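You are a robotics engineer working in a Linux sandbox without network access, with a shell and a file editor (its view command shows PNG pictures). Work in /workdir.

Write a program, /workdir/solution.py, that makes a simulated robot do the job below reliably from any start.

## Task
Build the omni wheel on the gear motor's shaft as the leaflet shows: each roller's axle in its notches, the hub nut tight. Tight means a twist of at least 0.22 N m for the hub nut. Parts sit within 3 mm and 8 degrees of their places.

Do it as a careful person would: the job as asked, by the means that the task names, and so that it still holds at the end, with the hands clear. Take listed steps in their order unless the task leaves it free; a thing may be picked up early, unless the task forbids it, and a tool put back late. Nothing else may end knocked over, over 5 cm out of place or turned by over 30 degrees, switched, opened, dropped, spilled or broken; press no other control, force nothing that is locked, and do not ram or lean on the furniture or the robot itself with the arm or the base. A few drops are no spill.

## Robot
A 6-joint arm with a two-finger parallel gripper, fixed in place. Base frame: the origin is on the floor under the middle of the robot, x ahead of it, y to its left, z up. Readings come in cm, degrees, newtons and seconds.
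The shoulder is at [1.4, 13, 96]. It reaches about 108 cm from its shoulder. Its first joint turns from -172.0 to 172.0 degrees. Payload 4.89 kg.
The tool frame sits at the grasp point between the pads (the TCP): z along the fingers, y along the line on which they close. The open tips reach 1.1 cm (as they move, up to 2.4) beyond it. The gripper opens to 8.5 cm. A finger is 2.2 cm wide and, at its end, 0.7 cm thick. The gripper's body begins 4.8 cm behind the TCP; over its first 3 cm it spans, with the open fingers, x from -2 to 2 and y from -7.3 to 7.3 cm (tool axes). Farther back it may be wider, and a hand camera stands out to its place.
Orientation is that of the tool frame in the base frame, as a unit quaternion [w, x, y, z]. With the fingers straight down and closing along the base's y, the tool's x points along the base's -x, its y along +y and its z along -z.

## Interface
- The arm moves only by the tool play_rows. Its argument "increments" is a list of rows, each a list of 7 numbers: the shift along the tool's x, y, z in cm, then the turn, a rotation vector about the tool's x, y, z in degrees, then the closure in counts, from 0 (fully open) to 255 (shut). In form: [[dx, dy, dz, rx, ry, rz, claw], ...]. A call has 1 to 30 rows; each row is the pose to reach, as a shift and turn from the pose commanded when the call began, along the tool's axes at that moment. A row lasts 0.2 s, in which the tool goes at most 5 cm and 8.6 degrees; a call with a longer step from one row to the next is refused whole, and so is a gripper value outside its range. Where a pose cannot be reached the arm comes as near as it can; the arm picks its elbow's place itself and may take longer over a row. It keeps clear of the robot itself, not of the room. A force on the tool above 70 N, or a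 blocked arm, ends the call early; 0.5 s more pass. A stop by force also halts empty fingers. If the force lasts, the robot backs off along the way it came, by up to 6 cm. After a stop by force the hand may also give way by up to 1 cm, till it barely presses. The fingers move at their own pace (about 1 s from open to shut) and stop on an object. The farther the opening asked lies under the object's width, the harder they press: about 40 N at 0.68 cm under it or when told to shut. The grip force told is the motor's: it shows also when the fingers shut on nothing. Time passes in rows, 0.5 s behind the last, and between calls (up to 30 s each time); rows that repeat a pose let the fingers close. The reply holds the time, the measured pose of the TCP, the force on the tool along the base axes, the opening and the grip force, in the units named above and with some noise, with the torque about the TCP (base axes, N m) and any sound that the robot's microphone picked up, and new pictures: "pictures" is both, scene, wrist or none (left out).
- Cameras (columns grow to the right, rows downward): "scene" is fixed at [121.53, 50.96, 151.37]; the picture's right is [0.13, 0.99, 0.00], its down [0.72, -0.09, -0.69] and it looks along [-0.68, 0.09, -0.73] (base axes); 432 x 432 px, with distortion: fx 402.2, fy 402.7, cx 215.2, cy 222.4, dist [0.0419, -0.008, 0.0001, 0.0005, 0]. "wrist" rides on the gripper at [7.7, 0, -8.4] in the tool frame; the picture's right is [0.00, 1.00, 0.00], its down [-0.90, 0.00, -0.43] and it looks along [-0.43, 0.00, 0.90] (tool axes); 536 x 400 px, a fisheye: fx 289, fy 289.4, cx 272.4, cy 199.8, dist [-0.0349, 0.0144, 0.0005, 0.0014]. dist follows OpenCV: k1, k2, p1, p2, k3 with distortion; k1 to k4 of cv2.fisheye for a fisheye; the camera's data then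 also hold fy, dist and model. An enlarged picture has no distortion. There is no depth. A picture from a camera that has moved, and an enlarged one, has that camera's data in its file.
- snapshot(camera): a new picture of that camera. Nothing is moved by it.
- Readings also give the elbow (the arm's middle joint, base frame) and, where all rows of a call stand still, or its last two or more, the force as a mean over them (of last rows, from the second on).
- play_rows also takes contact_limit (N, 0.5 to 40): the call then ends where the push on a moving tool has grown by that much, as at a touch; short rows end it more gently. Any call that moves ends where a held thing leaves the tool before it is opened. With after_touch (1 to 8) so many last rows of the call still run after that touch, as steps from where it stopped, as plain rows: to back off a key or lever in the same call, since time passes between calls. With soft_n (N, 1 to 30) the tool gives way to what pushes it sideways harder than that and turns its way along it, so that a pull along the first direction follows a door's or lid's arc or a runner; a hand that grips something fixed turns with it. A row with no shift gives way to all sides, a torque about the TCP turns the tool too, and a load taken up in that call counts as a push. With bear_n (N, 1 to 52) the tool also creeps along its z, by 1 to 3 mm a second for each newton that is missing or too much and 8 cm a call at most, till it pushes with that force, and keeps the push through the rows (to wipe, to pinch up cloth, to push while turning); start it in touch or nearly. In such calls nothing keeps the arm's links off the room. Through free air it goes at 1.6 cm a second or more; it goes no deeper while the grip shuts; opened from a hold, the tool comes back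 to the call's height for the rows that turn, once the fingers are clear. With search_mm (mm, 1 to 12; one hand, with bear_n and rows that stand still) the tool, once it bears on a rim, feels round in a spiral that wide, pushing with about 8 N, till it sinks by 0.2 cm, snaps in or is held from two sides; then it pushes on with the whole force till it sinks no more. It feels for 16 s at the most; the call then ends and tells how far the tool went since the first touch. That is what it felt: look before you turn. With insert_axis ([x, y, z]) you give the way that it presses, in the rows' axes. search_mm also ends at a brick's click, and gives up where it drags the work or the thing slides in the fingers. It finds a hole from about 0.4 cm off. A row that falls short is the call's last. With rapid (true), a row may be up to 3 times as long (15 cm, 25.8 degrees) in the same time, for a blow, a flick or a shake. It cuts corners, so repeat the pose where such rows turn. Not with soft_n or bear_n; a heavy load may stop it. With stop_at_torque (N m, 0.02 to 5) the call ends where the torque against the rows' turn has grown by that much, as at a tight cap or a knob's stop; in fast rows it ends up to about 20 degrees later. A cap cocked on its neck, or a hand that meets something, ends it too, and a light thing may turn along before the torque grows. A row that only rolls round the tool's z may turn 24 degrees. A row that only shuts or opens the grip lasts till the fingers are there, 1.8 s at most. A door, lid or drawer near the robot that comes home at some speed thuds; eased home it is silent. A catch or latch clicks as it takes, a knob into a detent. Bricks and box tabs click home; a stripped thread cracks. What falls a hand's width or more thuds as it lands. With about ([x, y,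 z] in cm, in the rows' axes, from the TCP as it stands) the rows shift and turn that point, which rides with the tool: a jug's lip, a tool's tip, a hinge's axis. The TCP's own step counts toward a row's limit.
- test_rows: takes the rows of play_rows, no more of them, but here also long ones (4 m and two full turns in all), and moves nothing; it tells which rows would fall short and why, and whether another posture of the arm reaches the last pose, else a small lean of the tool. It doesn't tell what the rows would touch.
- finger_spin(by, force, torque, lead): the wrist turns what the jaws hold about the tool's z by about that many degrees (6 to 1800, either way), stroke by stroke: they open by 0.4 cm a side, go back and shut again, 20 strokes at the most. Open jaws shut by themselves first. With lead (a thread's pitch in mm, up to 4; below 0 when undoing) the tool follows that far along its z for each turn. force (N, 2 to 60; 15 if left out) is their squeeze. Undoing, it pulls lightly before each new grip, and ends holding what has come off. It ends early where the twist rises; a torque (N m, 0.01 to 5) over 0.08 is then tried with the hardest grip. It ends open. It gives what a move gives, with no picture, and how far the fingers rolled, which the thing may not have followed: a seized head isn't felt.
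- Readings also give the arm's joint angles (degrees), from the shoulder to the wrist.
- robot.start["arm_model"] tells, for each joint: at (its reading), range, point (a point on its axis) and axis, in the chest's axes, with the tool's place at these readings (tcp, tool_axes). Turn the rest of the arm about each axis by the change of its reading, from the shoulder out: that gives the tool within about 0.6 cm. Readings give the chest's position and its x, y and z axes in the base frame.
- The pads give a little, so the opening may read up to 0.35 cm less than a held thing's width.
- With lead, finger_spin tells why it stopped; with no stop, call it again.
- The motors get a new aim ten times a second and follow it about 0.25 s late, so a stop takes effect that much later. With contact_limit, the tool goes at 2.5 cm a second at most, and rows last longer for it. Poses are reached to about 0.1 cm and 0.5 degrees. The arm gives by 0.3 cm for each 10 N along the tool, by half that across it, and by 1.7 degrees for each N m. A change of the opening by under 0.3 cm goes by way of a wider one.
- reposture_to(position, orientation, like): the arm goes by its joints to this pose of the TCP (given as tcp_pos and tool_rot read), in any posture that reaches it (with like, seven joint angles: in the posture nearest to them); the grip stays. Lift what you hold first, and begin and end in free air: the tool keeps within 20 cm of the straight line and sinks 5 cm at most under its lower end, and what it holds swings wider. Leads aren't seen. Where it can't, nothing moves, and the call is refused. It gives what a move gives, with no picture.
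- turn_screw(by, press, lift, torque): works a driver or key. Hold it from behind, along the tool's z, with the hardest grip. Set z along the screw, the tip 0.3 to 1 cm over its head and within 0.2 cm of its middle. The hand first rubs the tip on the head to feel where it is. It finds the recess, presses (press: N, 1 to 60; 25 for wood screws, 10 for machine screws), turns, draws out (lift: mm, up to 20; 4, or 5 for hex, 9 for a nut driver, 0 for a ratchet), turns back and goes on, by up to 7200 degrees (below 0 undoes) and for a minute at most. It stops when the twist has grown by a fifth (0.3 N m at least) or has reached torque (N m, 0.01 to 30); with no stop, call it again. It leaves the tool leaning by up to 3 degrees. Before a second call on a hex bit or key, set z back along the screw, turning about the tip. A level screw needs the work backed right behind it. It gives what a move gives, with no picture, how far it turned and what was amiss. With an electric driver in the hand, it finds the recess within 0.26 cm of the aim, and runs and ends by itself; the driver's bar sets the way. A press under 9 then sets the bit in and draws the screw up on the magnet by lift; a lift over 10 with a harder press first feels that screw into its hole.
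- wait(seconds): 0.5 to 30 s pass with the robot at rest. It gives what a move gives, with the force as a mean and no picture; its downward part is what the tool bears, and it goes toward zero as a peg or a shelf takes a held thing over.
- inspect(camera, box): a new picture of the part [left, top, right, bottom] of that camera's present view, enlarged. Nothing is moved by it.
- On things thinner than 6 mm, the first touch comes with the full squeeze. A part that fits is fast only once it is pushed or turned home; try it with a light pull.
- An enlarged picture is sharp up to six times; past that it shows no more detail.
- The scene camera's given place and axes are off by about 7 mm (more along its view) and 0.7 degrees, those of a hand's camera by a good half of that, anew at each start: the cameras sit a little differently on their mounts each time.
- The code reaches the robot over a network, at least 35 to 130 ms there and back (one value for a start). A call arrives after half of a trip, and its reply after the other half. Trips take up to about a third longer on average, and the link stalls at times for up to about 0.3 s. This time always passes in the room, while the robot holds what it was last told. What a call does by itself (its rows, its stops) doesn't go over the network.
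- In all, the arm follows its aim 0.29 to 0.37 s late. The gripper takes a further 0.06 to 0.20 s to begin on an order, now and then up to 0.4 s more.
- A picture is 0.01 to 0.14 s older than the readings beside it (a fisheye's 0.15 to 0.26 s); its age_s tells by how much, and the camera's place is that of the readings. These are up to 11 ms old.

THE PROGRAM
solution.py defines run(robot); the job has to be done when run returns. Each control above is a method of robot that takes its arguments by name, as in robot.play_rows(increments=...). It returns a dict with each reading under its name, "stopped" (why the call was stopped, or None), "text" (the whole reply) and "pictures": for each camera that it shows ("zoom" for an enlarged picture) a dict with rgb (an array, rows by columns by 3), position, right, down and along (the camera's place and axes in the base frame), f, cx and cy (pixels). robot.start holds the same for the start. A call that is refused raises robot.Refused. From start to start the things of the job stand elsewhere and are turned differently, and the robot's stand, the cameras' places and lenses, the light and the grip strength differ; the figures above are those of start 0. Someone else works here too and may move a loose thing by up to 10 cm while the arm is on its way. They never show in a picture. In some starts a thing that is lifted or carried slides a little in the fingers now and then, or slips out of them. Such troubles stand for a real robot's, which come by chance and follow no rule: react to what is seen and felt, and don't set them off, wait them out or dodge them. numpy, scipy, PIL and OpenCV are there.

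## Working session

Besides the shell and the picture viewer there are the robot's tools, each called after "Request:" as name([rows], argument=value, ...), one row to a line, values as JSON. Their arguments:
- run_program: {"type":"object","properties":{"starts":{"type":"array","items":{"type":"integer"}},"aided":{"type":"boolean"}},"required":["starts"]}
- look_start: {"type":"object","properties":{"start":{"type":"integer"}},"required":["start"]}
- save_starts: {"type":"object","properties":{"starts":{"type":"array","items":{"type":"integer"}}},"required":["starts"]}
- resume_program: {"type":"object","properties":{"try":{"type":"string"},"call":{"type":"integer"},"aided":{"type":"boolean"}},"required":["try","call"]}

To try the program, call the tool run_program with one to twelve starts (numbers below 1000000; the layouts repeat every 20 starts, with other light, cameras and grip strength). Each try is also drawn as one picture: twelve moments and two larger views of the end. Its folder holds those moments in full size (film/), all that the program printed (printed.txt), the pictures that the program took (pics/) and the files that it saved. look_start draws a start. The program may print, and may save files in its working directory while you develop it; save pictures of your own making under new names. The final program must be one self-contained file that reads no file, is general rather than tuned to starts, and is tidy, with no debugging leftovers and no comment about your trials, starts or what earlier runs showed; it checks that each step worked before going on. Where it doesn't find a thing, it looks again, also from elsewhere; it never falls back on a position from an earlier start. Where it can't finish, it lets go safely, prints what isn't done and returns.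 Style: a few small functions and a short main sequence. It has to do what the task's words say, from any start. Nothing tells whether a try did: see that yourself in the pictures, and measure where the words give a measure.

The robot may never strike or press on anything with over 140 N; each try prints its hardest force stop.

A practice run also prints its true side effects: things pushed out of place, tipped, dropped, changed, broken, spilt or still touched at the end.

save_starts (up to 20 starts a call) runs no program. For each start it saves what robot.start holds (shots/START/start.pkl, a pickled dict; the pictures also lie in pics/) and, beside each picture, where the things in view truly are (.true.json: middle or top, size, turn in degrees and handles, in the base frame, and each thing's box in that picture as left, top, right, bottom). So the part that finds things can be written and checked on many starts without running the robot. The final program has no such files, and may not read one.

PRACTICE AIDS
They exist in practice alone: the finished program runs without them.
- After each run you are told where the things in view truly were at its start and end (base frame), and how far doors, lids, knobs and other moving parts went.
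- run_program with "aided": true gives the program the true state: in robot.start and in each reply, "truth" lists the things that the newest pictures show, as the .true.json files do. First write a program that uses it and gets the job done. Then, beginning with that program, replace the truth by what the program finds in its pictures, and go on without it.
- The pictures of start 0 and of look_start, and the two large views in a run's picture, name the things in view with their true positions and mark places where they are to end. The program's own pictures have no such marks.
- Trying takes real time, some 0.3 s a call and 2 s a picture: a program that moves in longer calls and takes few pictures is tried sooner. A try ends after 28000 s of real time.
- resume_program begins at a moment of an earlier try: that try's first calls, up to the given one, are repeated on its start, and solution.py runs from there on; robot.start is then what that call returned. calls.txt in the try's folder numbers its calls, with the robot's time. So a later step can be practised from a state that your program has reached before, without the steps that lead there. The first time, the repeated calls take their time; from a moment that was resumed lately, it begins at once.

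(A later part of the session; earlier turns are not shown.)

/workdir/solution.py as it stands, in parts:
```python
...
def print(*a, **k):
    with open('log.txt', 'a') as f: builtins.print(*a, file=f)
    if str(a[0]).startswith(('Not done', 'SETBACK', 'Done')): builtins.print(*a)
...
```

```bash
cd /workdir && cat p2_arm.py
```

```text
# ---------------------------------------------------------------- the arm

FINGERS_DOWN = np.diag([-1.0, 1.0, -1.0, 1.0])


def tip(width):
    """How far the finger tips reach beyond the TCP at this opening."""
    return np.sqrt(5.75 ** 2 - (width / 2 - 0.57) ** 2) - 3.3


def backed(pose, distance):
    return pose @ pose_of((0, 0, -distance))


class Arm:
    """Moves the tool. aim is the pose last commanded, from which the next rows count."""

    def __init__(self, robot):
        self.robot, self.reading, self.claw = robot, robot.start, 0
        self.base = np.add(robot.start["chest position"], robot.start["arm_model"]["point"][0])
        self.aim, self.trust = self.pose, 30

    @property
    def pose(self):
        pose = pose_of(self.reading["tcp_pos"])
        pose[:3, :3] = Rotation.from_quat(np.roll(self.reading["tool_rot"], -1)).as_matrix()
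        return pose

    @property
    def width(self):
        return self.reading["width"]

    def polar(self, pose):
        """Bearing and radius from the arm's base, height, the tool's twist, and its lean outward and to the left."""
        offset = pose[:3, 3] - self.base
        local = spin(-heading(offset)) @ pose @ FINGERS_DOWN
        lean = -unit(local[:2, 2]) * slant(local[:3, 2])
        twist = heading((pose_of(turn=(-lean[1], lean[0], 0)) @ local)[:3, 0])
        return np.array([heading(offset), norm(offset[:2]), pose[2, 3], twist, *lean])

    def placed(self, bearing, radius, height, twist=0.0, out=0.0, left=0.0):
        return (pose_of((*self.base[:2], 0), (0, 0, bearing)) @ pose_of((radius, 0, height), (left, -out, 0))
                @ spin(twist) @ FINGERS_DOWN)

    def wrist(self, pose):
        """The end of the forearm, the direction from there to the hand's side of the arm, and the last joint's angle."""
        centre = pose[:3, 3] - HAND * pose[:3, 2] - self.base
        side = toward(heading(centre) - np.degrees(np.arcsin(min(1, SIDE_STEP / norm(centre[:2])))) + 90)
        link = unit(np.cross(pose[:3, 2], side))
        end = self.base + centre - WRIST * link - SIDE_STEP * side
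        return end, side, heading((-link @ pose[:3, 0], link @ pose[:3, 1]))

    def reaches(self, pose, spare=0.8):
        end, _, roll = self.wrist(pose)
        return norm(end - self.base) < UPPER_ARM + FOREARM - spare and abs(roll) < 165

    def drawn_in(self, pose):
        """The pose, brought toward the base as far as the reach asks."""
        place = self.polar(pose)
        while place[1] > 50 and norm(self.wrist(self.placed(*place))[0] - self.base) > UPPER_ARM + FOREARM - 0.4:
            place[1] -= 0.25
        return self.placed(*place)

    def vantage(self, point, twist=0.0, lean=0.0, height=TRAVEL, aside=0.0):
        """A pose that points at the point from this height above it, leaning no more than the reach asks.
        aside shifts the hand so that its camera comes that much nearer to the line of the fingers."""
        bearing, radius = self.polar(pose_of(point))[:2]
        for out in np.arange(lean, 46, 5):
            pose = self.placed(bearing, radius, point[2], twist, out)
            pose = pose @ pose_of((-aside, 0, -height / np.cos(np.radians(out))))
            if self.reaches(pose, 1.5):
                break
        return self.drawn_in(pose)

    def play(self, poses, **options):
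        """Plays one row for each pose; tells whether the call ran to its end."""
        steps = [inv(self.aim) @ pose for pose in poses]
        rows = [[*map(float, step[:3, 3]), *map(float, turn_of(step)), self.claw] for step in steps]
        self.reading = self.robot.play_rows(increments=rows, **options)
        self.aim = poses[-1]
        if self.reading["stopped"] or "bear_n" in options or apart(self.pose, self.aim) > 2:
            self.resync()
        dbg_play(self, poses, options)  #DBG
        return not self.reading["stopped"]

    def resync(self):
        self.aim, self.trust = self.pose, 0.2

    def move(self, goal, pace=4.5, turn=8.0, rest=2, **options):
        """Goes to the goal on an arc round the base, at most pace cm and turn degrees a row."""
        start, end = self.polar(self.aim), self.polar(goal)
        way = norm([np.radians(end[0] - start[0]) * max(start[1], end[1]), *(end - start)[1:3]])
        swing = abs((end - start)[[0, 3]].sum()) + norm((end - start)[4:]) + 0.02 * abs(end[0] - start[0]) * norm(end[4:])
        count = int(max(way / pace, swing / turn)) + 1
        poses = [self.placed(*place) for place in np.linspace(start, end, count + 1)[1:]] + [goal] * rest
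        size = 20 if swing > 150 else 30
        if not all(self.play(poses[i:i + size], **options) for i in range(0, len(poses), size)):
            return False
        if rest and not options and way < 8:
            self.trust += 1
            miss = inv(self.aim) @ self.pose
            self.aim = self.aim @ pose_of(miss[:3, 3] / self.trust, turn_of(miss) / self.trust)
        return True

    def go(self, goal, **options):
        """A move through free air."""
        if not self.move(goal, **options):
            raise Setback(f"the arm was stopped: {self.reading['stopped']}")

    def grip(self, width):
        """Sets the opening; 0 shuts the fingers with their full force."""
        self.claw = int(np.interp(width, [0, 1.12, 2.15, 3.5, 5.24, 6.85, OPEN], [255, 220, 190, 150, 100, 50, 0]))
        self.play([self.aim])
        self.play([self.aim] * 2)

    def press(self, force, search_mm):
        """Bears straight down and feels round for the way in."""
        down = [float(v) for v in -self.aim[2, :3]]
        self.play([self.aim] * 5, bear_n=force, search_mm=search_mm, insert_axis=down)


# ---------------------------------------------------------------- grasps

# A grasp in the part's frame: the tool's pose, the part's width between the pads, the opening to come with,
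# and what speaks against it.
Grasp = namedtuple("Grasp", "tool width opening cost")


def grasp(twist, pitch, roll, width, lowest, cost, play=1.4, along=0.0):
    """A grasp whose lowest finger corner lies at the height lowest."""
    sin_pitch, sin_roll = np.sin(np.radians([pitch, roll]))
    height = lowest + 1.1 * abs(sin_pitch) + (width / 2 + 1.25) * abs(sin_roll)
    tool = (pose_of((along, 0, 0)) @ spin(twist) @ pose_of(turn=(roll, 0, 0))
            @ pose_of((0.8 * sin_pitch, 0, height), (0, -pitch, 0)) @ FINGERS_DOWN)
    return Grasp(backed(tool, tip(width)), width, width + play, cost + abs(pitch) / 15 + abs(roll) / 15)


def grasps_of(part):
    leans = (0, 10, 20, 30, 38, 45, 52)
    if part is HUB:
        return [grasp(twist, pitch, 0, 2.6, ARMS_TOP + 0.25, 0) for twist in range(0, 360, 60) for pitch in leans]
    if part is COVER:
        return [grasp(twist, pitch, 0, 4.3, 0.72, 0) for twist in range(0, 360, 15) for pitch in leans]
    if part is NUT:
        return [grasp(twist, pitch, 0, NUT_WIDTH, 0.35, 0, 1.6) for twist in range(0, 360, 15) for pitch in leans]
    pitches = sorted({*leans, *(-lean for lean in leans)})
    across = [grasp(twist, pitch, roll, 2.6, lowest, 1.2 * (lowest + 1) + 1.2 - play + abs(along), play, along)
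              for twist, pitch, (roll, lowest), play, along
              in product((0, 180), pitches, ((0, -1), (0, -0.6), (12, -1.1), (-12, -1.1)), (1.2, 0.7), (0, 0.5, -0.5))]
    by_pins = [grasp(twist, pitch, 0, 5.8, -1.0, 2.2, 1.0) for twist in (90, 270) for pitch in pitches]
    return across + by_pins


def clearance(arm, tool, width, opening, obstacles):
    """The least distance between the obstacle points and the hand, on its way in along its axis, or the wrist."""
    x, y, z = carry(inv(tool), obstacles).T
    half, end = opening / 2, tip(width)
    boxes = [(0, 1.1, half + 0.75, end), (0, 1.1, half + 1.3, end - 0.6), (0, 1.4, half + 3.1, end - 3.6),
             (0, 2.0, half + 3.7, end - 5.6), (0, 2.0, 7.0, -5.0), (-0.75, 4.6, 3.9, -8.0), (7.0, 3.5, 1.7, -7.8)]
    hand = min(np.maximum(np.maximum(abs(x - mid) - dx, abs(y) - dy), z - dz).min() for mid, dx, dy, dz in boxes)
    wrist, side, _ = arm.wrist(tool)
    links = [wrist + 7 * k * side for k in range(3)] + [wrist + 8 * k * unit(arm.base - wrist) for k in (1, 2)]
    return min(hand, min(norm(obstacles - link, axis=1).min() for link in links) - 5.5)
```

```bash
cd /workdir && sed -n 1,420p p3_job.py
```

```text
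# ---------------------------------------------------------------- the bench: what is known of it

def ring(radius, height):
    return np.c_[circle(radius, int(12 * radius) + 6), np.full(int(12 * radius) + 6, height)]


def levelled(roller):
    """A roller's pose, turned about the axle till its y is level."""
    axle = roller[:3, 0]
    return pose_of(roller[:3, 3], (0, 0, heading(axle))) @ pose_of(turn=(0, slant(axle) - 90, 0))


class Bench:
    """The arm, its hand camera and what they have found out."""

    def __init__(self, robot):
        self.robot, self.arm = robot, Arm(robot)
        self.mount = np.zeros(6)
        self.level = self.arm.base[2] - BENCH_BELOW_CHEST
        self.colour = np.array([0.93, 1, 0.86]) * np.percentile(robot.start["pictures"]["scene"]["rgb"][..., 1], 75)
        self.lens = Shot(robot.start["pictures"]["wrist"], self.colour, self.mount)
        self.middle = self.plate = self.motor = self.wheel = None
        self.chart = self.usable = self.leeway = self.cards = None
        self.held = self.hold = None
        self.leads, self.taken = {}, []
        self.dice = np.random.default_rng(0)
        self.setbacks = 0

    @property
    def holding(self):
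        return self.held is not None and self.arm.width > 1.5

    def snapshot(self, camera="wrist"):
        picture = self.robot.snapshot(camera=camera)["pictures"][camera]
        return Shot(picture, self.colour, self.mount if camera == "wrist" else np.zeros(6))

    def zoom(self, point, radius):
        """An enlarged picture of the ball of this radius round the point."""
        point = carry(self.lens.tool @ inv(self.arm.pose), point)
        size = np.array(self.lens.pixels.shape[1::-1])
        half = np.clip(self.lens.picture["f"] * np.arctan(radius / norm(point - self.lens.given[:3, 3])), 45, 160)
        centre = np.clip(self.lens.project(point), half, size - half)
        box = [int(v) for v in (*(centre - half), *(centre + half))]
        return Shot(self.robot.inspect(camera="wrist", box=box)["pictures"]["zoom"], self.colour, self.mount)

    def travel(self, goal, rest=3):
        """Goes to the goal over everything that stands on the bench."""
        arm, height = self.arm, self.level + TRAVEL - 2
        if arm.aim[2, 3] < height - 0.5:
            arm.go(arm.drawn_in(raised(arm.aim, height - arm.aim[2, 3])), rest=0)
        if goal[2, 3] < height:
            arm.go(arm.drawn_in(raised(goal, height - goal[2, 3])), rest=0)
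        arm.go(goal, rest=rest)

    def view(self, point, radius, *how, **options):
        """An enlarged picture of the point from one of the arm's vantages."""
        self.travel(self.arm.vantage(point, *how, **options))
        return self.zoom(point, radius)

    def fixtures(self, with_wheel=True):
        """Points on the motor and on the wheel."""
        rings = [(r, 0.2) for r in (3, 3.7, 4.4, 5)] + [(2.2, 0.8), (2.2, 1.4)] + [(1.85, z) for z in np.linspace(2, 7, 7)]
        rings += [(1.1, SHOULDER), (0.7, 8.5), (0.7, 9.5), (0.7, HEX_TOP), (0.4, 11.3), (0.4, SHAFT_TIP)]
        if with_wheel and self.wheel is not None:
            rings += [(r, SHOULDER + z) for r in (3.5, 5.5, 7.4) for z in (-0.4, 1, 2.2)]
        return carry(self.motor, np.vstack([ring(*size) for size in rings]))

    def on_top(self, pose):
        """Whether this place is on the bench top, and not a drawing on a leaflet or something on the floor."""
        return self.usable[self.chart.cells(pose[:3, 3])]

    def cards_near(self, point):
        return self.cards[norm(self.cards[:, :2] - point[:2], axis=1) < 32]

    def hiding(self, tool, point):
        """How much the motor and the wheel are in the way of the camera's sight of the point: 0 to 1."""
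        points = self.fixtures(point[2] < self.level + 5) - point
        points = points[points[:, 2] > 2]
        if not len(points):
            return 0.0
        return ramp(norm(np.cross(points, unit(carry(tool, CAMERA_AT) - point)), axis=1).min(), 3, 0.5)


def chart_of(bench, shots, centre, half, step=0.25, height=1):
    return Chart(shots, (*centre[:2], bench.level + height), half, step, bench.wheel)


def sweep(bench, views):
    """Wide pictures of the bench from high above."""
    shots = []
    for bearing, radius, twist, lean in views:
        bench.travel(bench.arm.drawn_in(bench.arm.placed(bearing, radius, bench.level + 38, twist, lean)))
        shots.append(bench.snapshot())
    return shots


def spot_hub(bench):
    """Where the hub roughly lies, from the fixed camera's picture or else from a sweep of the hand's."""
    found = chart_of(bench, [bench.snapshot("scene")], bench.arm.base, 115, 0.4).find(HUB, 0.45)
    if not found or bench.setbacks % 2:
        shots = sweep(bench, [(bearing, 55, 0, 0) for bearing in range(-60, 100, 30)])
        found = chart_of(bench, shots, bench.arm.base, 115, 0.4).find(HUB, 0.5)
    if not found:
        raise Setback("the hub is not in sight")
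    return found[0]


def hub_near(bench, shot, place):
    found = chart_of(bench, [shot], place[:3, 3], 25).find(HUB, 0.5)
    if not found:
        raise Setback("the hub is not where it was seen")
    return raised(found[0], -1)


def learn_colour(bench, place):
    """Learns the bench top's colour in the hand camera, round this place. Gives the picture."""
    arm = bench.arm
    arm.go(arm.drawn_in(raised(arm.aim, max(0, bench.level + 32 - arm.aim[2, 3]))), rest=0)
    bench.travel(arm.vantage(place[:3, 3], height=30))
    shot = bench.snapshot()
    around = shot.project(carry(place, np.vstack([ring(radius, 0) for radius in (9, 11, 13)])))
    bench.colour = np.median(cv2.remap(shot.picture["rgb"], *np.float32(around.T[:, None]), cv2.INTER_LINEAR)[0], 0)
    return Shot(shot.picture, bench.colour, bench.mount)


def calibrate(bench):
    """Learns the hand camera's true place and the bench's height from several views of the hub."""
    bench.mount[:] = 0
    hub, shots, upright = spot_hub(bench), [], (1, 1, 1, 0, 0, 5)
    hub = hub_near(bench, learn_colour(bench, hub), hub)
    for how in ((0, 0, 22), (-80, 0, 17, 8), (-80, 0, 14), (-150, 10, 19), (0, 25, 14), (90, 20, 18), (100, 0, 17, 8)):
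        shots.append(bench.view(hub[:3, 3] + (0, 0, 1), 10, *how))
        hub, _ = fit(shots[-1:], HUB, hub_near(bench, shots[-1], hub), upright)
        hub, share = fit(shots, HUB, hub, upright, 1.6, (0.5,) * 6)
        log("cal", hub, share, bench.mount)  #DBG
    dbg_draw("cal", "hub")  #DBG
    dbg_truth(bench, HUB, hub)  #DBG
    if share < 0.6:
        raise Setback("the views of the hub do not agree")
    bench.level, bench.middle = hub[2, 3], hub[:3, 3]


def survey_views(bench):
    """Bearing from the kit, radius, twist and lean for each picture; after a setback also from behind and afar."""
    if bench.motor is None:
        views = [(20, 52, 0, 0), (16, 70, 0, 24), (-12, 70, 0, 24), (-40, 70, 0, 24), (-44, 52, 0, 0), (-12, 52, 0, 0)]
    else:
        views = [(22, 52, 0, 0), (16, 70, 0, 24), (-16, 70, 0, 24), (-22, 52, 0, 0)]
    if bench.setbacks:
        views += [(-42, 50, 0, 0), (-38, 68, 0, 20), (-16, 88, -130, 25), (14, 88, -150, 25), (38, 68, 0, 20),
                  (42, 50, 0, 0), (0, 42, 0, 10)]
    return views


def survey(bench):
    """Charts the bench: where the large things stand, and where each kind of part seems to lie."""
    bearing = heading(bench.middle - bench.arm.base)
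    shots = sweep(bench, [(bearing + turn, *view) for turn, *view in survey_views(bench)])
    chart = chart_of(bench, shots, bench.middle, 70)
    top, large = chart.regions()
    bench.chart, bench.usable, bench.leeway, bench.taken = chart, top & ~large, chart.distance_to(large), []
    heights = np.minimum(CARD_SLOPE * (chart.distance_to(~large) + 0.5), CARD_HEIGHT)
    bench.cards = (chart.points + heights[..., None] * [0, 0, 1])[::4, ::4][large[::4, ::4]]
    for part, least in ((PLATE, 0.3), (HUB, 0.33), (COVER, 0.3), (ROLLER, 0.35), (NUT, 0.35)):
        leads = [pose for pose in chart.find(part, least) if bench.on_top(pose)]
        earlier = [old for old in bench.leads.get(part.name, []) if all(apart(old, new) > 3 for new in leads)]
        bench.leads[part.name] = leads + earlier
    dbg_chart(bench)  #DBG


def measure_shaft(bench, guess):
    """The pose of the motor's shaft, x toward a corner of its hexagon, from two opposite views; None if not there."""
    shots, places = [], []
    for twist in (100, -100):
        shots.append(bench.view(raised(guess, HEX_TOP)[:3, 3], 2.6, twist, height=6, aside=CAMERA_AT[0]))
        guess, share = fit(shots[-1:], GEARBOX, guess, GEARBOX.slack, 1.2)
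        log("motor", guess, share)  #DBG
        dbg_draw("motor", "gearbox")  #DBG
        if share < 0.5:
            return None
        places.append(guess[:3, 3])
    yaw = hexagon_yaw(shots, np.add(places, (0, 0, HEX_TOP)))
    log("hex", yaw, bench.arm.polar(guess)[:2], "apart", norm(places[0] - places[1]))  #DBG
    return pose_of(np.mean(places, 0), (0, 0, yaw))


def find_motor(bench):
    survey(bench)
    for lead in bench.leads["plate"]:
        shaft = measure_shaft(bench, raised(lead, -1))
        if shaft is not None:
            bench.motor, bench.middle = shaft, shaft[:3, 3]
            bench.plate = pose_of(shaft[:3, 3], turn_of(lead))
            return
    raise Setback("the motor is not in sight")


# ---------------------------------------------------------------- picking up and putting down

def measure(bench, part, shots, guesses, reach=0.8):
    """The pose of a loose part, from the guess that fits best, and the share of its outline that is seen."""
    if part is ROLLER:
        guesses = [guess @ pose_of(turn=(0, tilt, 0)) for guess in guesses for tilt in (0, 20, -20)]
    pose, share = max((fit(shots, part, guess, part.slack, reach) for guess in guesses), key=lambda found: found[1])
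    if part is NUT and abs(pose[2, 3] - bench.level) < 0.35:
        pose, share = fit(shots, part, raised(pose, bench.level - pose[2, 3]), (1, 1, 0, 0, 0, 0), reach)
    dbg_fit(shots, part, pose, share)  #DBG
    return levelled(pose) if part is ROLLER else pose, share


def best_view(bench, point):
    """A picture of the point from where the motor and the wheel hide it least and the hand has room."""
    arm, obstacles = bench.arm, np.vstack([bench.fixtures(), bench.cards_near(point)])

    def cost(how):
        tool = arm.vantage(point, *how)
        cramped = max(0, 1.5 - clearance(arm, tool, OPEN, OPEN, obstacles))
        return bench.hiding(tool, point) + cramped + abs(how[0]) / 500 + abs(how[3]) / 25

    return bench.view(point, 10.5, *min(product((0, 50, -50, 100, -100, 140, -140), [0], [TRAVEL], (0, -8)), key=cost))


def follow(bench, part, lead, again=True):
    """Looks closely at a lead. Gives the pose of the part there, or near it, and the picture; else None."""
    shot, guesses = best_view(bench, lead[:3, 3]), []
    for height in (1, 3) if part in STARS else (1,):
        found = filter(bench.on_top, chart_of(bench, [shot], lead[:3, 3], 13, height=height).find(part, 0.3))
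        guesses += [raised(pose, part.rest - 1) for pose in sorted(found, key=lambda pose: apart(pose, lead))[:1]]
    if not guesses:
        return None
    pose, share = measure(bench, part, [shot], guesses)
    log("locate", part.name, pose, share)  #DBG
    dbg_draw("locate", part.name)  #DBG
    dbg_truth(bench, part, pose)  #DBG
    if apart(pose, lead) > 3:
        return follow(bench, part, guesses[0], False) if again else None
    return (pose, shot) if share > 0.55 and abs(pose[2, 0]) < 0.7 else None


def locate(bench, part):
    """Follows the leads, then those of a new survey, till a loose part is found."""
    for fresh in (False, True):
        if fresh:
            survey(bench)
        while bench.leads[part.name]:
            found = follow(bench, part, bench.leads[part.name].pop(0))
            if found:
                return found
    raise Setback(f"no loose {part.name} is in sight")


def obstacles_round(bench, part, pose, shot):
    """Points on top of whatever lies or stands round the part."""
    chart = Chart([shot], pose[:3, 3] + (0, 0, 1.3 - part.rest), 9, 0.3)
    beyond = (abs(carry(inv(pose), chart.points)[..., :2]) - abs(part.footprint).max(0)).max(-1)
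    off_plate = abs(carry(inv(bench.plate), chart.points)[..., :2]).max(-1) > PLATE_HALF + 1
    aloft = pose[2, 3] > bench.level + 5
    floor = bench.level + (SHOULDER if aloft else 0)
    points = [np.vstack([bench.fixtures(not aloft), bench.cards_near(pose[:3, 3])])]
    for colour, height in (("red", 2.4), ("blue", 1.0), ("yellow", 1.6), ("dark", 1.3), ("wood", 0.5)):
        there = (chart.layers[colour] > 0.6) & (beyond > 0.4) & (off_plate | (colour != "dark"))
        there = cv2.morphologyEx(np.uint8(there), cv2.MORPH_OPEN, np.ones((5, 5) if colour == "dark" else (3, 3))) > 0
        points.append(np.c_[chart.points[there][:, :2], np.full(there.sum(), floor + height)])
    dbg_obstacles(shot, points)  #DBG
    return np.vstack(points)


def choose_grasp(bench, part, pose, obstacles):
    """The grasp within reach that keeps best clear of the obstacles; after setbacks the choice varies."""
    arm, rated = bench.arm, []
    for option in grasps_of(part):
        tool = pose @ option.tool
        if slant(-tool[:3, 2]) < 56 and arm.reaches(tool) and arm.reaches(backed(tool, 3)):
            luck = bench.dice.uniform(0, 0.4 * bench.setbacks)
            rated.append((option.cost + (arm.polar(tool)[3] / 180) ** 2 + luck, option))
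    least, best = np.inf, None
    for cost, option in sorted(rated, key=lambda entry: entry[0]):
        if cost < least:
            tool = pose @ option.tool
            cost += 8 * max(0, 0.45 - clearance(arm, tool, option.width, option.opening, obstacles))
            cost += bench.hiding(backed(tool, READY), pose[:3, 3])
            least, best = (cost, option) if cost < least else (least, best)
    if best is None:
        raise Setback(f"the {part.name} is out of reach")
    log("grasp", least, best.tool @ FINGERS_DOWN, best.opening, clearance(arm, pose @ best.tool, best.width, best.opening, obstacles))  #DBG
    return best


def approach(bench, part, pose, shot):
    """Brings the open hand before the part and measures it again from there. Gives its pose and the grasp."""
    arm, obstacles = bench.arm, obstacles_round(bench, part, pose, shot)
    for _ in range(3):
        chosen = choose_grasp(bench, part, pose, obstacles)
        tool = pose @ chosen.tool
        bench.travel(arm.drawn_in(backed(tool, max(READY, (bench.level + TRAVEL - 2 - tool[2, 3]) / -tool[2, 2]))), rest=0)
        arm.go(arm.drawn_in(backed(tool, READY)), pace=2.5, rest=3)
        close = bench.zoom(pose[:3, 3], 9 if part in STARS else 4.5)
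        before, (pose, share) = pose, measure(bench, part, [shot, close], [pose], 0.5)
        log("close", pose, share)  #DBG
        dbg_draw("close", part.name)  #DBG
        dbg_truth(bench, part, pose)  #DBG
        if share < 0.3:
            raise Setback(f"the {part.name} is not where it was")
        if norm(before[:3, 3] - pose[:3, 3]) < 0.35 and norm(turn_of(inv(before) @ pose)) < 7:
            break
    return pose, chosen


def pick(bench, part, pose, shot):
    """Takes the part up and lifts it clear of the things on the bench."""
    arm = bench.arm
    bench.leads[part.name].insert(0, pose)
    pose, chosen = approach(bench, part, pose, shot)
    tool = pose @ chosen.tool
    arm.grip(chosen.opening)
    arm.go(backed(tool, 3), pace=1.5, rest=1)
    arm.move(tool, pace=0.5, contact_limit=8)
    if norm(arm.pose[:3, 3] - tool[:3, 3]) > 0.7:
        raise Setback(f"the fingers met something above the {part.name}")
    arm.grip(0)
    log("gripped", arm.width, inv(tool) @ arm.pose)  #DBG
    if not -0.45 < arm.width - chosen.width < 0.3:
        raise Setback(f"the fingers missed the {part.name}")
    bench.leads[part.name].pop(0)
    bench.held, bench.hold = part, inv(arm.pose) @ pose
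    bench.hold[1, 3] = 0
    if part is ROLLER:
        bench.hold = FINGERS_DOWN @ levelled(FINGERS_DOWN @ bench.hold)
    if part is not ROLLER and apart(pose, bench.motor) < 1.5:
        lifted = raised(arm.aim, max(1, bench.level + OVER_SHAFT - pose[2, 3]))
    else:
        lifted = backed(arm.aim, CARRY / -tool[2, 2])
    arm.go(arm.drawn_in(lifted), pace=1.5, rest=0)


def check_hold(bench):
    """Measures how the held part now sits in the fingers."""
    part, pose = bench.held, bench.arm.pose @ bench.hold
    if not bench.holding:
        raise Setback(f"the {part.name} has slipped out")
    pose, share = fit([bench.zoom(pose[:3, 3], 8 if part in STARS else 4)], part, pose, part.slide, 0.7)
    log("hold", inv(bench.hold) @ inv(bench.arm.pose) @ pose, share)  #DBG
    dbg_draw("hold", part.name)  #DBG
    dbg_truth(bench, part, pose)  #DBG
    if share > 0.25:
        bench.hold = inv(bench.arm.pose) @ pose


def convey(bench, goal):
    """Carries the held part to the tool pose goal: low over the bench, and high only to pass the motor."""
    arm, part, axis = bench.arm, bench.held, bench.motor[:2, 3]
    reach = (2.2 if bench.wheel is None else 7.4) + abs(part.footprint).max() + 1.5
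    keep_off = reach + 2.5 * (part not in STARS)
    start, end = arm.aim @ bench.hold, goal @ bench.hold
    path = np.linspace(start[:2, 3], end[:2, 3], 60)
    gaps = norm(path - axis, axis=1)
    high = bench.level + OVER_SHAFT + part.rest
    if gaps.min() < min(keep_off, gaps[0] - 0.3) or start[2, 3] > bench.level + SHOULDER:
        if start[2, 3] < bench.level + SHOULDER:
            beside = axis + np.clip(gaps[0], reach, keep_off) * unit(path[np.argmax(gaps < keep_off)] - axis)
            arm.go(arm.drawn_in(pose_of((*(beside - path[0]), 0)) @ arm.aim), pace=3, rest=0)
        arm.go(arm.drawn_in(raised(arm.aim, max(0, high - start[2, 3]))), pace=3, rest=0)
        arm.go(arm.drawn_in(raised(goal, max(0, high - end[2, 3]))), pace=3, rest=0)
    arm.go(arm.drawn_in(goal), pace=2, rest=3)


def release(bench):
    """Opens the fingers a little, draws them back and opens them wide."""
    arm = bench.arm
    arm.grip(min(arm.width + 0.9, OPEN))
    bench.held = None
    arm.go(arm.drawn_in(backed(arm.aim, 2)), pace=1, rest=0)
    arm.go(arm.drawn_in(backed(arm.aim, 5)), pace=2.5, rest=0)
    arm.grip(OPEN)


def free_spot(bench, near, radius):
    """The nearest bare place within easy reach that will not lie under the wheel, with a free way to the motor."""
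    chart, axis = bench.chart, bench.motor[:2, 3]
    points = chart.points[..., :2]
    room = chart.distance_to(chart.layers["bench"] < 0.7)
    for spot, size in bench.taken:
        room = np.minimum(room, norm(points - spot, axis=-1) - size)
    leeway = np.min([bench.leeway[chart.cells(axis + k * (points - axis))] for k in np.linspace(0.3, 1, 8)], 0)
    lacks = (radius + 3 - room, radius + 12 - norm(points - axis, axis=-1), 3 * (11 - leeway),
             norm(points - bench.arm.base[:2], axis=-1) - 86)
    cost = norm(points - near, axis=-1) + 12 * np.maximum(lacks, 0).sum(0) + 1000 * (room < radius + 0.5)
    bench.taken.append((points[np.unravel_index(cost.argmin(), cost.shape)], radius))
    return bench.taken[-1][0]


def set_aside(bench):
    """Puts the held part down on a free spot, from where it can be taken straight from above."""
    arm, part = bench.arm, bench.held
    now = arm.aim @ bench.hold
    spot = free_spot(bench, now[:2, 3], abs(part.footprint).max())
    turn = heading(spot - arm.base[:2]) - heading(now[:3, 3] - arm.base)
    place = pose_of((*spot, bench.level + part.rest), (0, 0, heading(now[:3, 0]) + turn))
    convey(bench, raised(place, CARRY) @ inv(bench.hold))
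    check_hold(bench)
    arm.go(raised(place, 1.5) @ inv(bench.hold), pace=1.5, rest=0)
    arm.move(raised(place, -0.5) @ inv(bench.hold), pace=0.3, contact_limit=3)
    log("aside", place, inv(place) @ arm.pose @ bench.hold)  #DBG
    bench.leads[part.name].insert(0, place)
    release(bench)


def tool_for(bench, seats, lean):
    """Of seats that serve equally, the one that the held part is best brought to; None if all need more lean."""
    arm, rated = bench.arm, []
    for seat in seats:
        tool = seat @ inv(bench.hold)
        if slant(-tool[:3, 2]) < lean and arm.reaches(raised(tool, 2), 0.4):
            twist, out = arm.polar(tool)[3:5]
            rated.append(((twist / 90) ** 2 + (slant(-tool[:3, 2]) - 0.5 * out) / 2 + apart(tool, arm.aim) / 20, seat))
    return min(rated, key=lambda entry: entry[0])[1] if rated else None
```

```bash
cd /workdir && sed -n 421,900p p3_job.py
```

```text
def fetch(bench, part, seats, lean, found=None):
    """Takes a part up so that it can be put on one of the seats, by way of the bench if need be. Gives that seat."""
    for _ in range(3):
        pick(bench, part, *(found or locate(bench, part)))
        seat = tool_for(bench, seats, lean)
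        if seat is not None and (part is not ROLLER or abs(bench.hold[0, 0]) > 0.9):
            return seat
        set_aside(bench)
        found = None
    raise Setback(f"the {part.name} cannot be taken from above")


def insert(bench, seat, hover, force):
    """Lowers the held part onto its seat from this height above it, and keeps hold of it."""
    arm, part = bench.arm, bench.held

    def gap():
        return (arm.pose @ bench.hold)[2, 3] - seat[2, 3]

    convey(bench, raised(seat, hover) @ inv(bench.hold))
    dbg_save(bench, seat)  #DBG
    for _ in range(4):
        check_hold(bench)
        arm.go(arm.drawn_in(raised(seat, hover - 0.6) @ inv(bench.hold)), pace=0.5, turn=3)
        arm.move(raised(seat, -0.4) @ inv(bench.hold), pace=0.3, contact_limit=force)
        log("down", inv(seat) @ arm.pose @ bench.hold)  #DBG
        if gap() > 0.25 and bench.holding:
            arm.press(force + 2, 3)
            log("pressed", inv(seat) @ arm.pose @ bench.hold)  #DBG
        if gap() < 0.25:
            return
        arm.go(arm.drawn_in(raised(arm.aim, hover - gap())), pace=1, rest=3)
    raise Setback(f"the {part.name} does not go into its place")


# ---------------------------------------------------------------- the steps of the job

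def clear_motor(bench):
    """Moves the parts that would come to lie under the wheel."""
    if bench.setbacks:
        survey(bench)
    for part, radius in ((ROLLER, 13), (NUT, 11.5)):
        while near := [lead for lead in bench.leads[part.name] if apart(lead, bench.motor) < radius]:
            lead = max(near, key=lambda lead: apart(lead, bench.motor))
            bench.leads[part.name] = [other for other in bench.leads[part.name] if other is not lead]
            found = follow(bench, part, lead)
            if found:
                pick(bench, part, *found)
                set_aside(bench)


def view_wheel(bench):
    return [bench.view(raised(bench.motor, SHOULDER + 1)[:3, 3], 10, twist, height=11) for twist in (-50, 50)]


def seated(shots, part, seat, slack):
    """The part's measured pose if it sits on the seat, else None."""
    pose, share = fit(shots, part, seat, slack, 0.7)
    off = inv(seat) @ pose
    log("seated?", part.name, off, share)  #DBG
    return pose if share > 0.4 and norm(off[:3, 3]) < 0.25 and norm(turn_of(off)) < 6 else None


def on_motor(bench, part):
    """Seeks the hub, the cover or the nut on the shaft or on the wheel. Gives its pose and a picture, or None."""
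    shots, least, best = view_wheel(bench), 0.4, None
    for height in np.arange(SHOULDER, SHAFT_TIP + 1):
        chart = Chart(shots, raised(bench.motor, height + 1)[:3, 3], 12)
        for guess in chart.find(part, 0.25)[:1]:
            pose, share = fit(shots, part, raised(guess, -1), HUB.slack, 1.2)
            log("on motor?", pose, share)  #DBG
            if share > least and pose[2, 3] > bench.level + 5:
                least, best = share, (pose, shots[0])
    dbg_draw("onmotor", part.name)  #DBG
    return best


def take_off(bench, part):
    """Puts the part back on the bench if it has been left on the motor."""
    found = on_motor(bench, part)
    if found:
        pick(bench, part, *found)
        set_aside(bench)


def mount_star(bench, part, seat):
    """Puts the hub or the cover on its seat, at any sixth of a turn. Gives its measured pose."""
    seat = fetch(bench, part, [seat @ spin(60 * k) for k in range(6)], 55)
    insert(bench, seat, bench.level + OVER_SHAFT - seat[2, 3], 6)
    release(bench)
    pose = seated(view_wheel(bench), part, seat, (0.3, 0.3, 1, 2, 2, 5))
    dbg_draw("mounted", part.name)  #DBG
    if pose is None:
        raise Setback(f"the {part.name} does not sit in its place")
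    return pose


def mount_hub(bench):
    if bench.setbacks:
        take_off(bench, HUB)
    if bench.setbacks > 1:
        find_motor(bench)
    bench.wheel = mount_star(bench, HUB, raised(bench.motor, SHOULDER))


def check_rollers(bench):
    """Gives the slots without a well seated roller, and a roller that lies astray on the wheel, if any."""
    shots = view_wheel(bench)
    wheel = seated(shots, HUB, bench.wheel, (0.2, 0.2, 0.2, 2, 2, 4))
    bench.wheel = bench.wheel if wheel is None else wheel
    slots = [bench.wheel @ spin(30 + 60 * k) @ pose_of((AXLE_RADIUS, 0, AXLE_HEIGHT), (0, 0, 90)) for k in range(6)]
    chart = Chart(shots[:1], bench.wheel[:3, 3] + (0, 0, 1.5), 12)
    empty, stray = list(range(6)), None
    for guess in chart.find(ROLLER, 0.3):
        k = np.argmin([apart(guess, slot) for slot in slots])
        if apart(guess, slots[k]) < 1 and k in empty and seated(shots, ROLLER, slots[k], (0.3, 0.3, 0.5, 0, 6, 6)) is not None:
            empty.remove(k)
            dbg_truth(bench, ROLLER, slots[k])  #DBG
            continue
        pose, share = measure(bench, ROLLER, shots, [guess])
        log("stray?", pose, share)  #DBG
        if share > 0.4 and pose[2, 3] > bench.wheel[2, 3]:
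            stray = pose, shots[0]
    dbg_draw("rollers", "hub", "roller")  #DBG
    return [slots[k] for k in empty], stray


def mount_rollers(bench):
    for _ in range(10):
        empty, stray = check_rollers(bench)
        if not empty:
            return
        seats = [slot @ spin(flip) @ pose_of(turn=(roll, 0, 0)) for slot in empty for flip in (0, 180) for roll in (0, 4, -4)]
        insert(bench, fetch(bench, ROLLER, seats, 13, stray), 2.6, 3)
        release(bench)
    raise Setback("a roller does not stay in its notches")


def mount_cover(bench):
    if bench.setbacks:
        take_off(bench, COVER)
        mount_rollers(bench)
    mount_star(bench, COVER, raised(bench.wheel, ARMS_TOP))


def nut_seat(bench, height):
    return raised(bench.motor, SHOULDER + ARMS_TOP + COVER_HEIGHT + height)


def reach_round_nut(bench, twist):
    """Brings the open fingers to both sides of the nut on the shaft."""
    arm = bench.arm
    goal = arm.placed(*arm.polar(nut_seat(bench, 0.8 + tip(NUT_WIDTH)))[:3], twist)
    arm.grip(NUT_WIDTH + 1.7)
    bench.held = None
    if norm(arm.aim[:3, 3] - goal[:3, 3]) > 1.5:
        bench.travel(raised(goal, 3))
    arm.go(goal, pace=1)


def start_nut(bench):
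    """Turns the nut under a light push till a light pull shows that the thread holds."""
    arm = bench.arm
    for _ in range(3):
        reach_round_nut(bench, 130)
        arm.grip(0)
        if abs(arm.width - NUT_WIDTH) > 0.5:
            raise Setback("the nut is not on the shaft")
        for _ in range(2):
            arm.play([arm.aim @ spin(7.5 * k) for k in range(1, 19)], bear_n=6)
        arm.go(raised(arm.aim, 0.2), pace=0.2)
        fast = not arm.move(raised(arm.aim, 0.6), pace=0.1, contact_limit=4)
        log('started', inv(nut_seat(bench, 0.8 + tip(3.55))) @ arm.pose @ FINGERS_DOWN, fast, arm.width, arm.reading['ft_force'])  #DBG
        if fast:
            return
        arm.press(6, 3)
    raise Setback("the nut does not take the thread")


def tighten_nut(bench):
    """Runs the nut down till the twist rises, and checks that it then lies on the cover."""
    arm = bench.arm
    for _ in range(6):
        reach_round_nut(bench, np.clip(arm.polar(arm.aim)[3], -150, 130))
        arm.reading = bench.robot.finger_spin(by=900, torque=TIGHT_NM + 0.08, lead=PITCH_MM)
        arm.resync()
        log('spun', inv(nut_seat(bench, 0.8 + tip(3.5))) @ arm.pose @ FINGERS_DOWN, arm.reading['stopped'])  #DBG
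        if arm.reading["stopped"]:
            break
    tight = "torque asked" in (arm.reading["stopped"] or "")
    release(bench)
    pose = seated(view_wheel(bench), NUT, nut_seat(bench, 0), (0.2, 0.2, 0.5, 2, 2, 0))
    dbg_draw("nut", "nut")  #DBG
    if not tight or pose is None:
        raise Setback("the nut is not tight on the cover")


def mount_nut(bench):
    found = on_motor(bench, NUT) if bench.setbacks else None
    on_shaft = found is not None and apart(found[0], bench.motor) < 0.25
    if not on_shaft:
        seats = [nut_seat(bench, THREAD) @ spin(yaw) for yaw in range(0, 360, 15)]
        insert(bench, fetch(bench, NUT, seats, 5, found), 2.4, 4)
    if not on_shaft or found[0][2, 3] > nut_seat(bench, 0.4)[2, 3]:
        start_nut(bench)
    tighten_nut(bench)


# ---------------------------------------------------------------- the job

STEPS = {calibrate: "find the kit", find_motor: "find the motor", clear_motor: "make room for the wheel",
         mount_hub: "put the hub on the shaft", mount_rollers: "lay the six rollers in their notches",
         mount_cover: "put the cover on", mount_nut: "screw the nut tight"}


def let_go(bench):
    """Puts down what is held, if that can be done, and draws the open hand back."""
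    for may_carry in (True, True, False):
        bench.arm.resync()
        with suppress(Setback, bench.robot.Refused):
            return set_aside(bench) if may_carry and bench.holding else release(bench)


def persist(bench, step):
    """Does a step, anew after each setback. Gives None when it is done, else the last setback."""
    bench.setbacks = 0
    while True:
        try:
            return step(bench)
        except (Setback, bench.robot.Refused) as setback:
            log("SETBACK", step.__name__, str(setback).replace("the arm was stopped: stopped in ", "")[:48], dbg_state['calls'])  #DBG
            let_go(bench)
            bench.setbacks += 1
            if bench.setbacks == TRIES:
                return setback


def run(robot):
    bench = Bench(robot)
    for done, step in enumerate(STEPS):
        log("STEP", step.__name__, dbg_state.get('calls'))  #DBG
        dbg_save(bench)  #DBG
        trouble = persist(bench, step)
        if trouble:
            print(f"Not done: {', '.join(list(STEPS.values())[done:])}. The trouble: {trouble}.")
            break
    else:
        print("Done: the wheel is built and its nut is tight.")
    bench.arm.move(bench.arm.drawn_in(raised(bench.arm.aim, 10)))
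```

```bash
cd /workdir && cat > fin.sh <<'EOF'
cd /workdir; cat p1_sight.py p2_arm.py p3_job.py | grep -v '#DBG$' > solution.py && python3 -c "import solution"
EOF
sh fin.sh; wc -l solution.py; awk 'length>120{print NR": "length": "$0}' solution.py; python3 -m pyflakes solution.py 2>&1 | head; python3 - <<'EOF'
import ast,re
src=open('/workdir/solution.py').read()
t=ast.parse(src)
names=set()
for n in ast.walk(t):
    if isinstance(n,(ast.FunctionDef,ast.ClassDef)): names.add(n.name)
    if isinstance(n,ast.Name) and isinstance(n.ctx,ast.Store): names.add(n.id)
    if isinstance(n,ast.Attribute) and isinstance(n.ctx,ast.Store): names.add(n.attr)
    if isinstance(n,ast.alias): names.add(n.asname or n.name)
for k in sorted(names):
    if len(re.findall(r'\b'+re.escape(k)+r'\b',src))<2: print('unused',k)
EOF
ls runs | tail -30
```

```text
1171 solution.py
206: 123:         self.given[:3, :3] = Rotation.from_matrix(np.array([picture[k] for k in ("right", "down", "along")]).T).as_matrix()
254: 126:         self.layers = {colour: np.zeros(x.shape, np.float32) for colour in ("blue", "red", "yellow", "dark", "wood", "bench")}
423: 121:         """The end of the forearm, the direction from there to the hand's side of the arm, and the last joint's angle."""
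469: 122:         swing = abs((end - start)[[0, 3]].sum()) + norm((end - start)[4:]) + 0.02 * abs(end[0] - start[0]) * norm(end[4:])
603: 123:         rings = [(r, 0.2) for r in (3, 3.7, 4.4, 5)] + [(2.2, 0.8), (2.2, 1.4)] + [(1.85, z) for z in np.linspace(2, 7, 7)]
823: 123:         bench.travel(arm.drawn_in(backed(tool, max(READY, (bench.level + TRAVEL - 2 - tool[2, 3]) / -tool[2, 2]))), rest=0)
1047: 127:         if apart(guess, slots[k]) < 1 and k in empty and seated(shots, ROLLER, slots[k], (0.3, 0.3, 0.5, 0, 6, 6)) is not None:
1061: 126:         seats = [slot @ spin(flip) @ pose_of(turn=(roll, 0, 0)) for slot in empty for flip in (0, 180) for roll in (0, 4, -4)]
python3.13: No module named pyflakes
unused BOSS_TOP
unused wrap
014_start4
014_start5
014_start7
014_start8
014_start9
015_start10
015_start11
015_start12
015_start14
015_start15
015_start16
015_start18
015_start19
015_start2
015_start4
015_start6
015_start9
016_start11
016_start12
016_start4
017_start26
017_start31
017_start32
017_start38
018_start24
018_start29
018_start35
018_start39
018_start46
018_start51
```

```bash
cd /workdir && cat dbg.py; cat v/w3.py; cat v/off.py | head -60
```

```text
dbg_scores = []
dbg_last = {}
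dbg_n = [0]
def dbg_fit(shots, part, pose, share): dbg_last[part.name] = (shots, part, pose, share)
def dbg_draw(tag, *names):
    import os
    ims = {}
    for name in names:
        if name not in dbg_last: continue
        shots, part, pose, share = dbg_last[name]
        for s in shots:
            im = ims.setdefault(id(s), s.picture['rgb'][..., ::-1].copy())
            P, _ = part.outline(carry(inv(pose), s.camera()[:3, 3]))
            for u in np.clip(s.project(carry(pose, P)), -1e3, 1e4): cv2.circle(im, tuple(int(v) for v in np.round(u)), 1, (255, 255, 0), -1)
    if ims:
        os.makedirs('dbg', exist_ok=True); dbg_n[0] += 1
        cv2.imwrite('dbg/%03d_%s.jpg' % (dbg_n[0], tag), np.hstack([cv2.copyMakeBorder(i, 0, 536 - i.shape[0], 0, 0, 0) for i in ims.values()]))
def dbg_p(pose):
    e = Rotation.from_matrix(pose[:3, :3]).as_euler('ZYX', degrees=True)
    return '[%.2f %.2f %.2f | %.1f %.1f %.1f]' % (*pose[:3, 3], *e)
def log(*a): print(*[dbg_p(x) if isinstance(x, np.ndarray) and x.shape == (4, 4) else np.round(x, 2) if isinstance(x, (float, np.floating, np.ndarray)) else x for x in a], flush=True)
dbg_state = {'calls': 0}
import builtins
def print(*a, **k):
    with open('log.txt', 'a') as f: builtins.print(*a, file=f)
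    if str(a[0]).startswith(('Not done', 'SETBACK', 'Done')): builtins.print(*a)
def dbg_play(arm, poses, options):
    r = arm.reading
    if r['stopped'] or options: print('   t=%.0f' % r['time_s'], r['tcp_pos'], list(options), 'stopped:', (r['stopped'] or '').replace('stopped in ', '')[:42], 'F', r['ft_force'], 'miss', dbg_p(inv(poses[-1]) @ arm.pose))
    if 'short' in r['text']: print('   SHORT', r['text'][:300].replace('\n', ' | '))
def dbg_truth(bench, part, pose):
    T = dbg_state.get('truth')
    if not T: return
    name = {'hub': 'notched hub', 'cover': 'hub cover', 'nut': 'hub nut'}.get(part.name, part.name)
    c = carry(pose, (0, 0, {'hub': 1.5, 'cover': .95, 'nut': .8}.get(part.name, 0)))
    T = [t for t in (T['things'] if isinstance(T, dict) else T) if t['name'] == name]
    if not T: return
    t = min(T, key=lambda t: norm(c - t['centre']))
    print('      truth err', np.round(c - t['centre'], 2), 'yaw %.1f' % wrap(heading(pose[:3, 0]) - t['yaw'] - (90 if part is ROLLER else 30), part.period), 'tilt', t['tilt'])
def dbg_chart(bench):
    import os
    c = bench.chart; l = c.layers
    im = np.dstack([l['blue'] + .5 * l['dark'], .5 * l['bench'] + l['yellow'] + .3 * l['wood'] + .5 * l['dark'], l['red'] + l['yellow'] + .6 * l['wood'] + .5 * l['dark']])
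    im[bench.leeway == 0] += (.3, 0, .3); im[~bench.usable & (bench.leeway > 0)] *= .5
    im = np.uint8(np.clip(im * 255, 0, 255)).copy()
    for n, ps in bench.leads.items():
        for p in ps: cv2.circle(im, tuple(int(v) for v in (p[:2, 3] - c.points[0, 0, :2]) / c.step), 14, (255, 255, 255), 1)
    os.makedirs('dbg', exist_ok=True); dbg_n[0] += 1; cv2.imwrite('dbg/%03d_chart.jpg' % dbg_n[0], im[::-1])
    print('survey', {n: len(p) for n, p in bench.leads.items()})
def dbg_obstacles(shot, points):
    im = shot.picture['rgb'][..., ::-1].copy()
    for P, c in zip(points, ((255, 255, 255), (0, 255, 0), (0, 255, 255), (255, 0, 0), (255, 0, 255), (0, 0, 0))):
        if len(P):
            for u in np.clip(shot.project(P), -1e3, 1e4): cv2.circle(im, tuple(int(v) for v in np.round(u)), 1, c, -1)
    dbg_n[0] += 1; cv2.imwrite('dbg/%03d_obst.jpg' % dbg_n[0], im)
def dbg_save(bench, extra=None):
    import pickle
    d = {k: v for k, v in vars(bench).items() if k not in ('robot', 'arm', 'lens', 'chart', 'held')}
    d.update(held=bench.held and bench.held.name, aim=bench.arm.aim, claw=bench.arm.claw, trust=bench.arm.trust, base=bench.arm.base, lens=bench.lens.picture, extra=extra,
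             chart=bench.chart and dict(points=bench.chart.points.astype('f4'), step=bench.chart.step, layers={'bench': bench.chart.layers['bench']}))
    pickle.dump(d, open('state%d.pk' % dbg_state['calls'], 'wb')); print('saved', dbg_state['calls'], d['held'])
def dbg_load(robot, path):
    import pickle, os
    os.makedirs('dbg', exist_ok=True)
    d = pickle.load(open(path, 'rb')); b = Bench.__new__(Bench); robot.start['arm_model'] = {'point': [[6., 0, 0]]}
    b.__dict__.update(d); b.robot = robot; b.arm = Arm(robot); b.arm.aim, b.arm.claw, b.arm.trust, b.arm.base = d['aim'], d['claw'], d['trust'], d['base']
    b.lens = Shot(d['lens'], b.colour, b.mount); b.chart = Chart.__new__(Chart); b.chart.__dict__.update(d['chart'])
    b.held = {p.name: p for p in (HUB, COVER, ROLLER, NUT)}.get(d['held']); dbg_state['calls'] = robot.n = int(path.split('state')[-1][:-3])
    return b, d['extra']
class DbgRobot:
    def __init__(s, r): s._r = r; s.start = r.start; s.Refused = r.Refused; s.n = 0
    def __getattr__(s, k):
        def f(**kw):
            o = getattr(s._r, k)(**kw); s.n += 1; dbg_state['calls'] = s.n
            if o.get('truth'): dbg_state['truth'] = o['truth']
            return o
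        return f
_run = run
def run(robot):
    np.set_printoptions(precision=2, suppress=True, linewidth=200)
    _run(DbgRobot(robot))
from off import *
def leafcheck(run,fin,skip=0):
    """shift of the leaflet between the first survey and the reported final pose"""
    d,shots=survey_shots(run); c=Chart(shots[skip:skip+6],(*fin[:2],74.2),50,0.25); B=c.layers['bench']; best=(-9,)
    u=np.linspace(-20.5,20.5,42); v=np.linspace(.5,5,6)
    ins=np.array([(x,-9.75+.6) for x in u]+[(s*20.4,-9.75+y) for s in(-1,1) for y in v for _ in range(2)])
    out=np.array([(x,-9.75-.6) for x in u]+[(s*21.6,-9.75+y*.3) for s in(-1,1) for y in v for _ in range(2)])
    for a in np.arange(-10,10.1,1):
        R=spin(fin[2]+a)[:2,:2]; I,O=ins@R.T+fin[:2],out@R.T+fin[:2]
        dx,dy=np.meshgrid(np.arange(-14,14,.25),np.arange(-8,8,.25)); D=np.dstack([dx,dy])[:,:,None]@R.T
        sc=B[c.cells(O+D)].mean(-1)-B[c.cells(I+D)].mean(-1)-1e-3*np.hypot(dx,dy)-1e-3*abs(a); k=np.unravel_index(sc.argmax(),sc.shape)
        best=max(best,(sc[k],dx[k],dy[k],a))
    return 'score %.2f along %.1f across %.1f turn %.0f'%best
if __name__=='__main__':
    for s,f in {2:(47.8,91,-4),4:(45.8,90.2,7),9:(50.5,87.9,-10),10:(78.1,60.8,-54),11:(56.3,93.8,20),12:(55.4,96.1,16),14:(56.3,100.6,-5),15:(110.3,14,-53),16:(51.4,100.6,9),18:(106.3,-7.5,-98),19:(37.3,94.3,6)}.items():
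        print(s,leafcheck(f'015_start{s}',np.array(f,float),6*(s==12)))
import sys,os; sys.path.insert(0,'/workdir')
from solution import *
import solution as S
import json,glob,pickle
from builtins import print
S.print=lambda *a,**k:None
def pic(f):
    p=json.load(open(f[:-4]+'.json')); p['rgb']=cv2.imread(f)[...,::-1].copy(); return p
def state(run,k=2):
    fs=sorted(glob.glob(f'/workdir/runs/{run}/state*.pk'),key=lambda f:int(f.split('state')[-1][:-3]))
    return pickle.load(open(fs[k],'rb'))
def survey_shots(run):
    d=state(run); fs=sorted(glob.glob(f'/workdir/runs/{run}/pics/*wrist.png'))
    shots=[Shot(pic(f),d['colour'],d['mount']) for f in fs]
    shots=[s for s in shots if abs(s.tool[2,3]-112)<1.5]
    return d,shots
```

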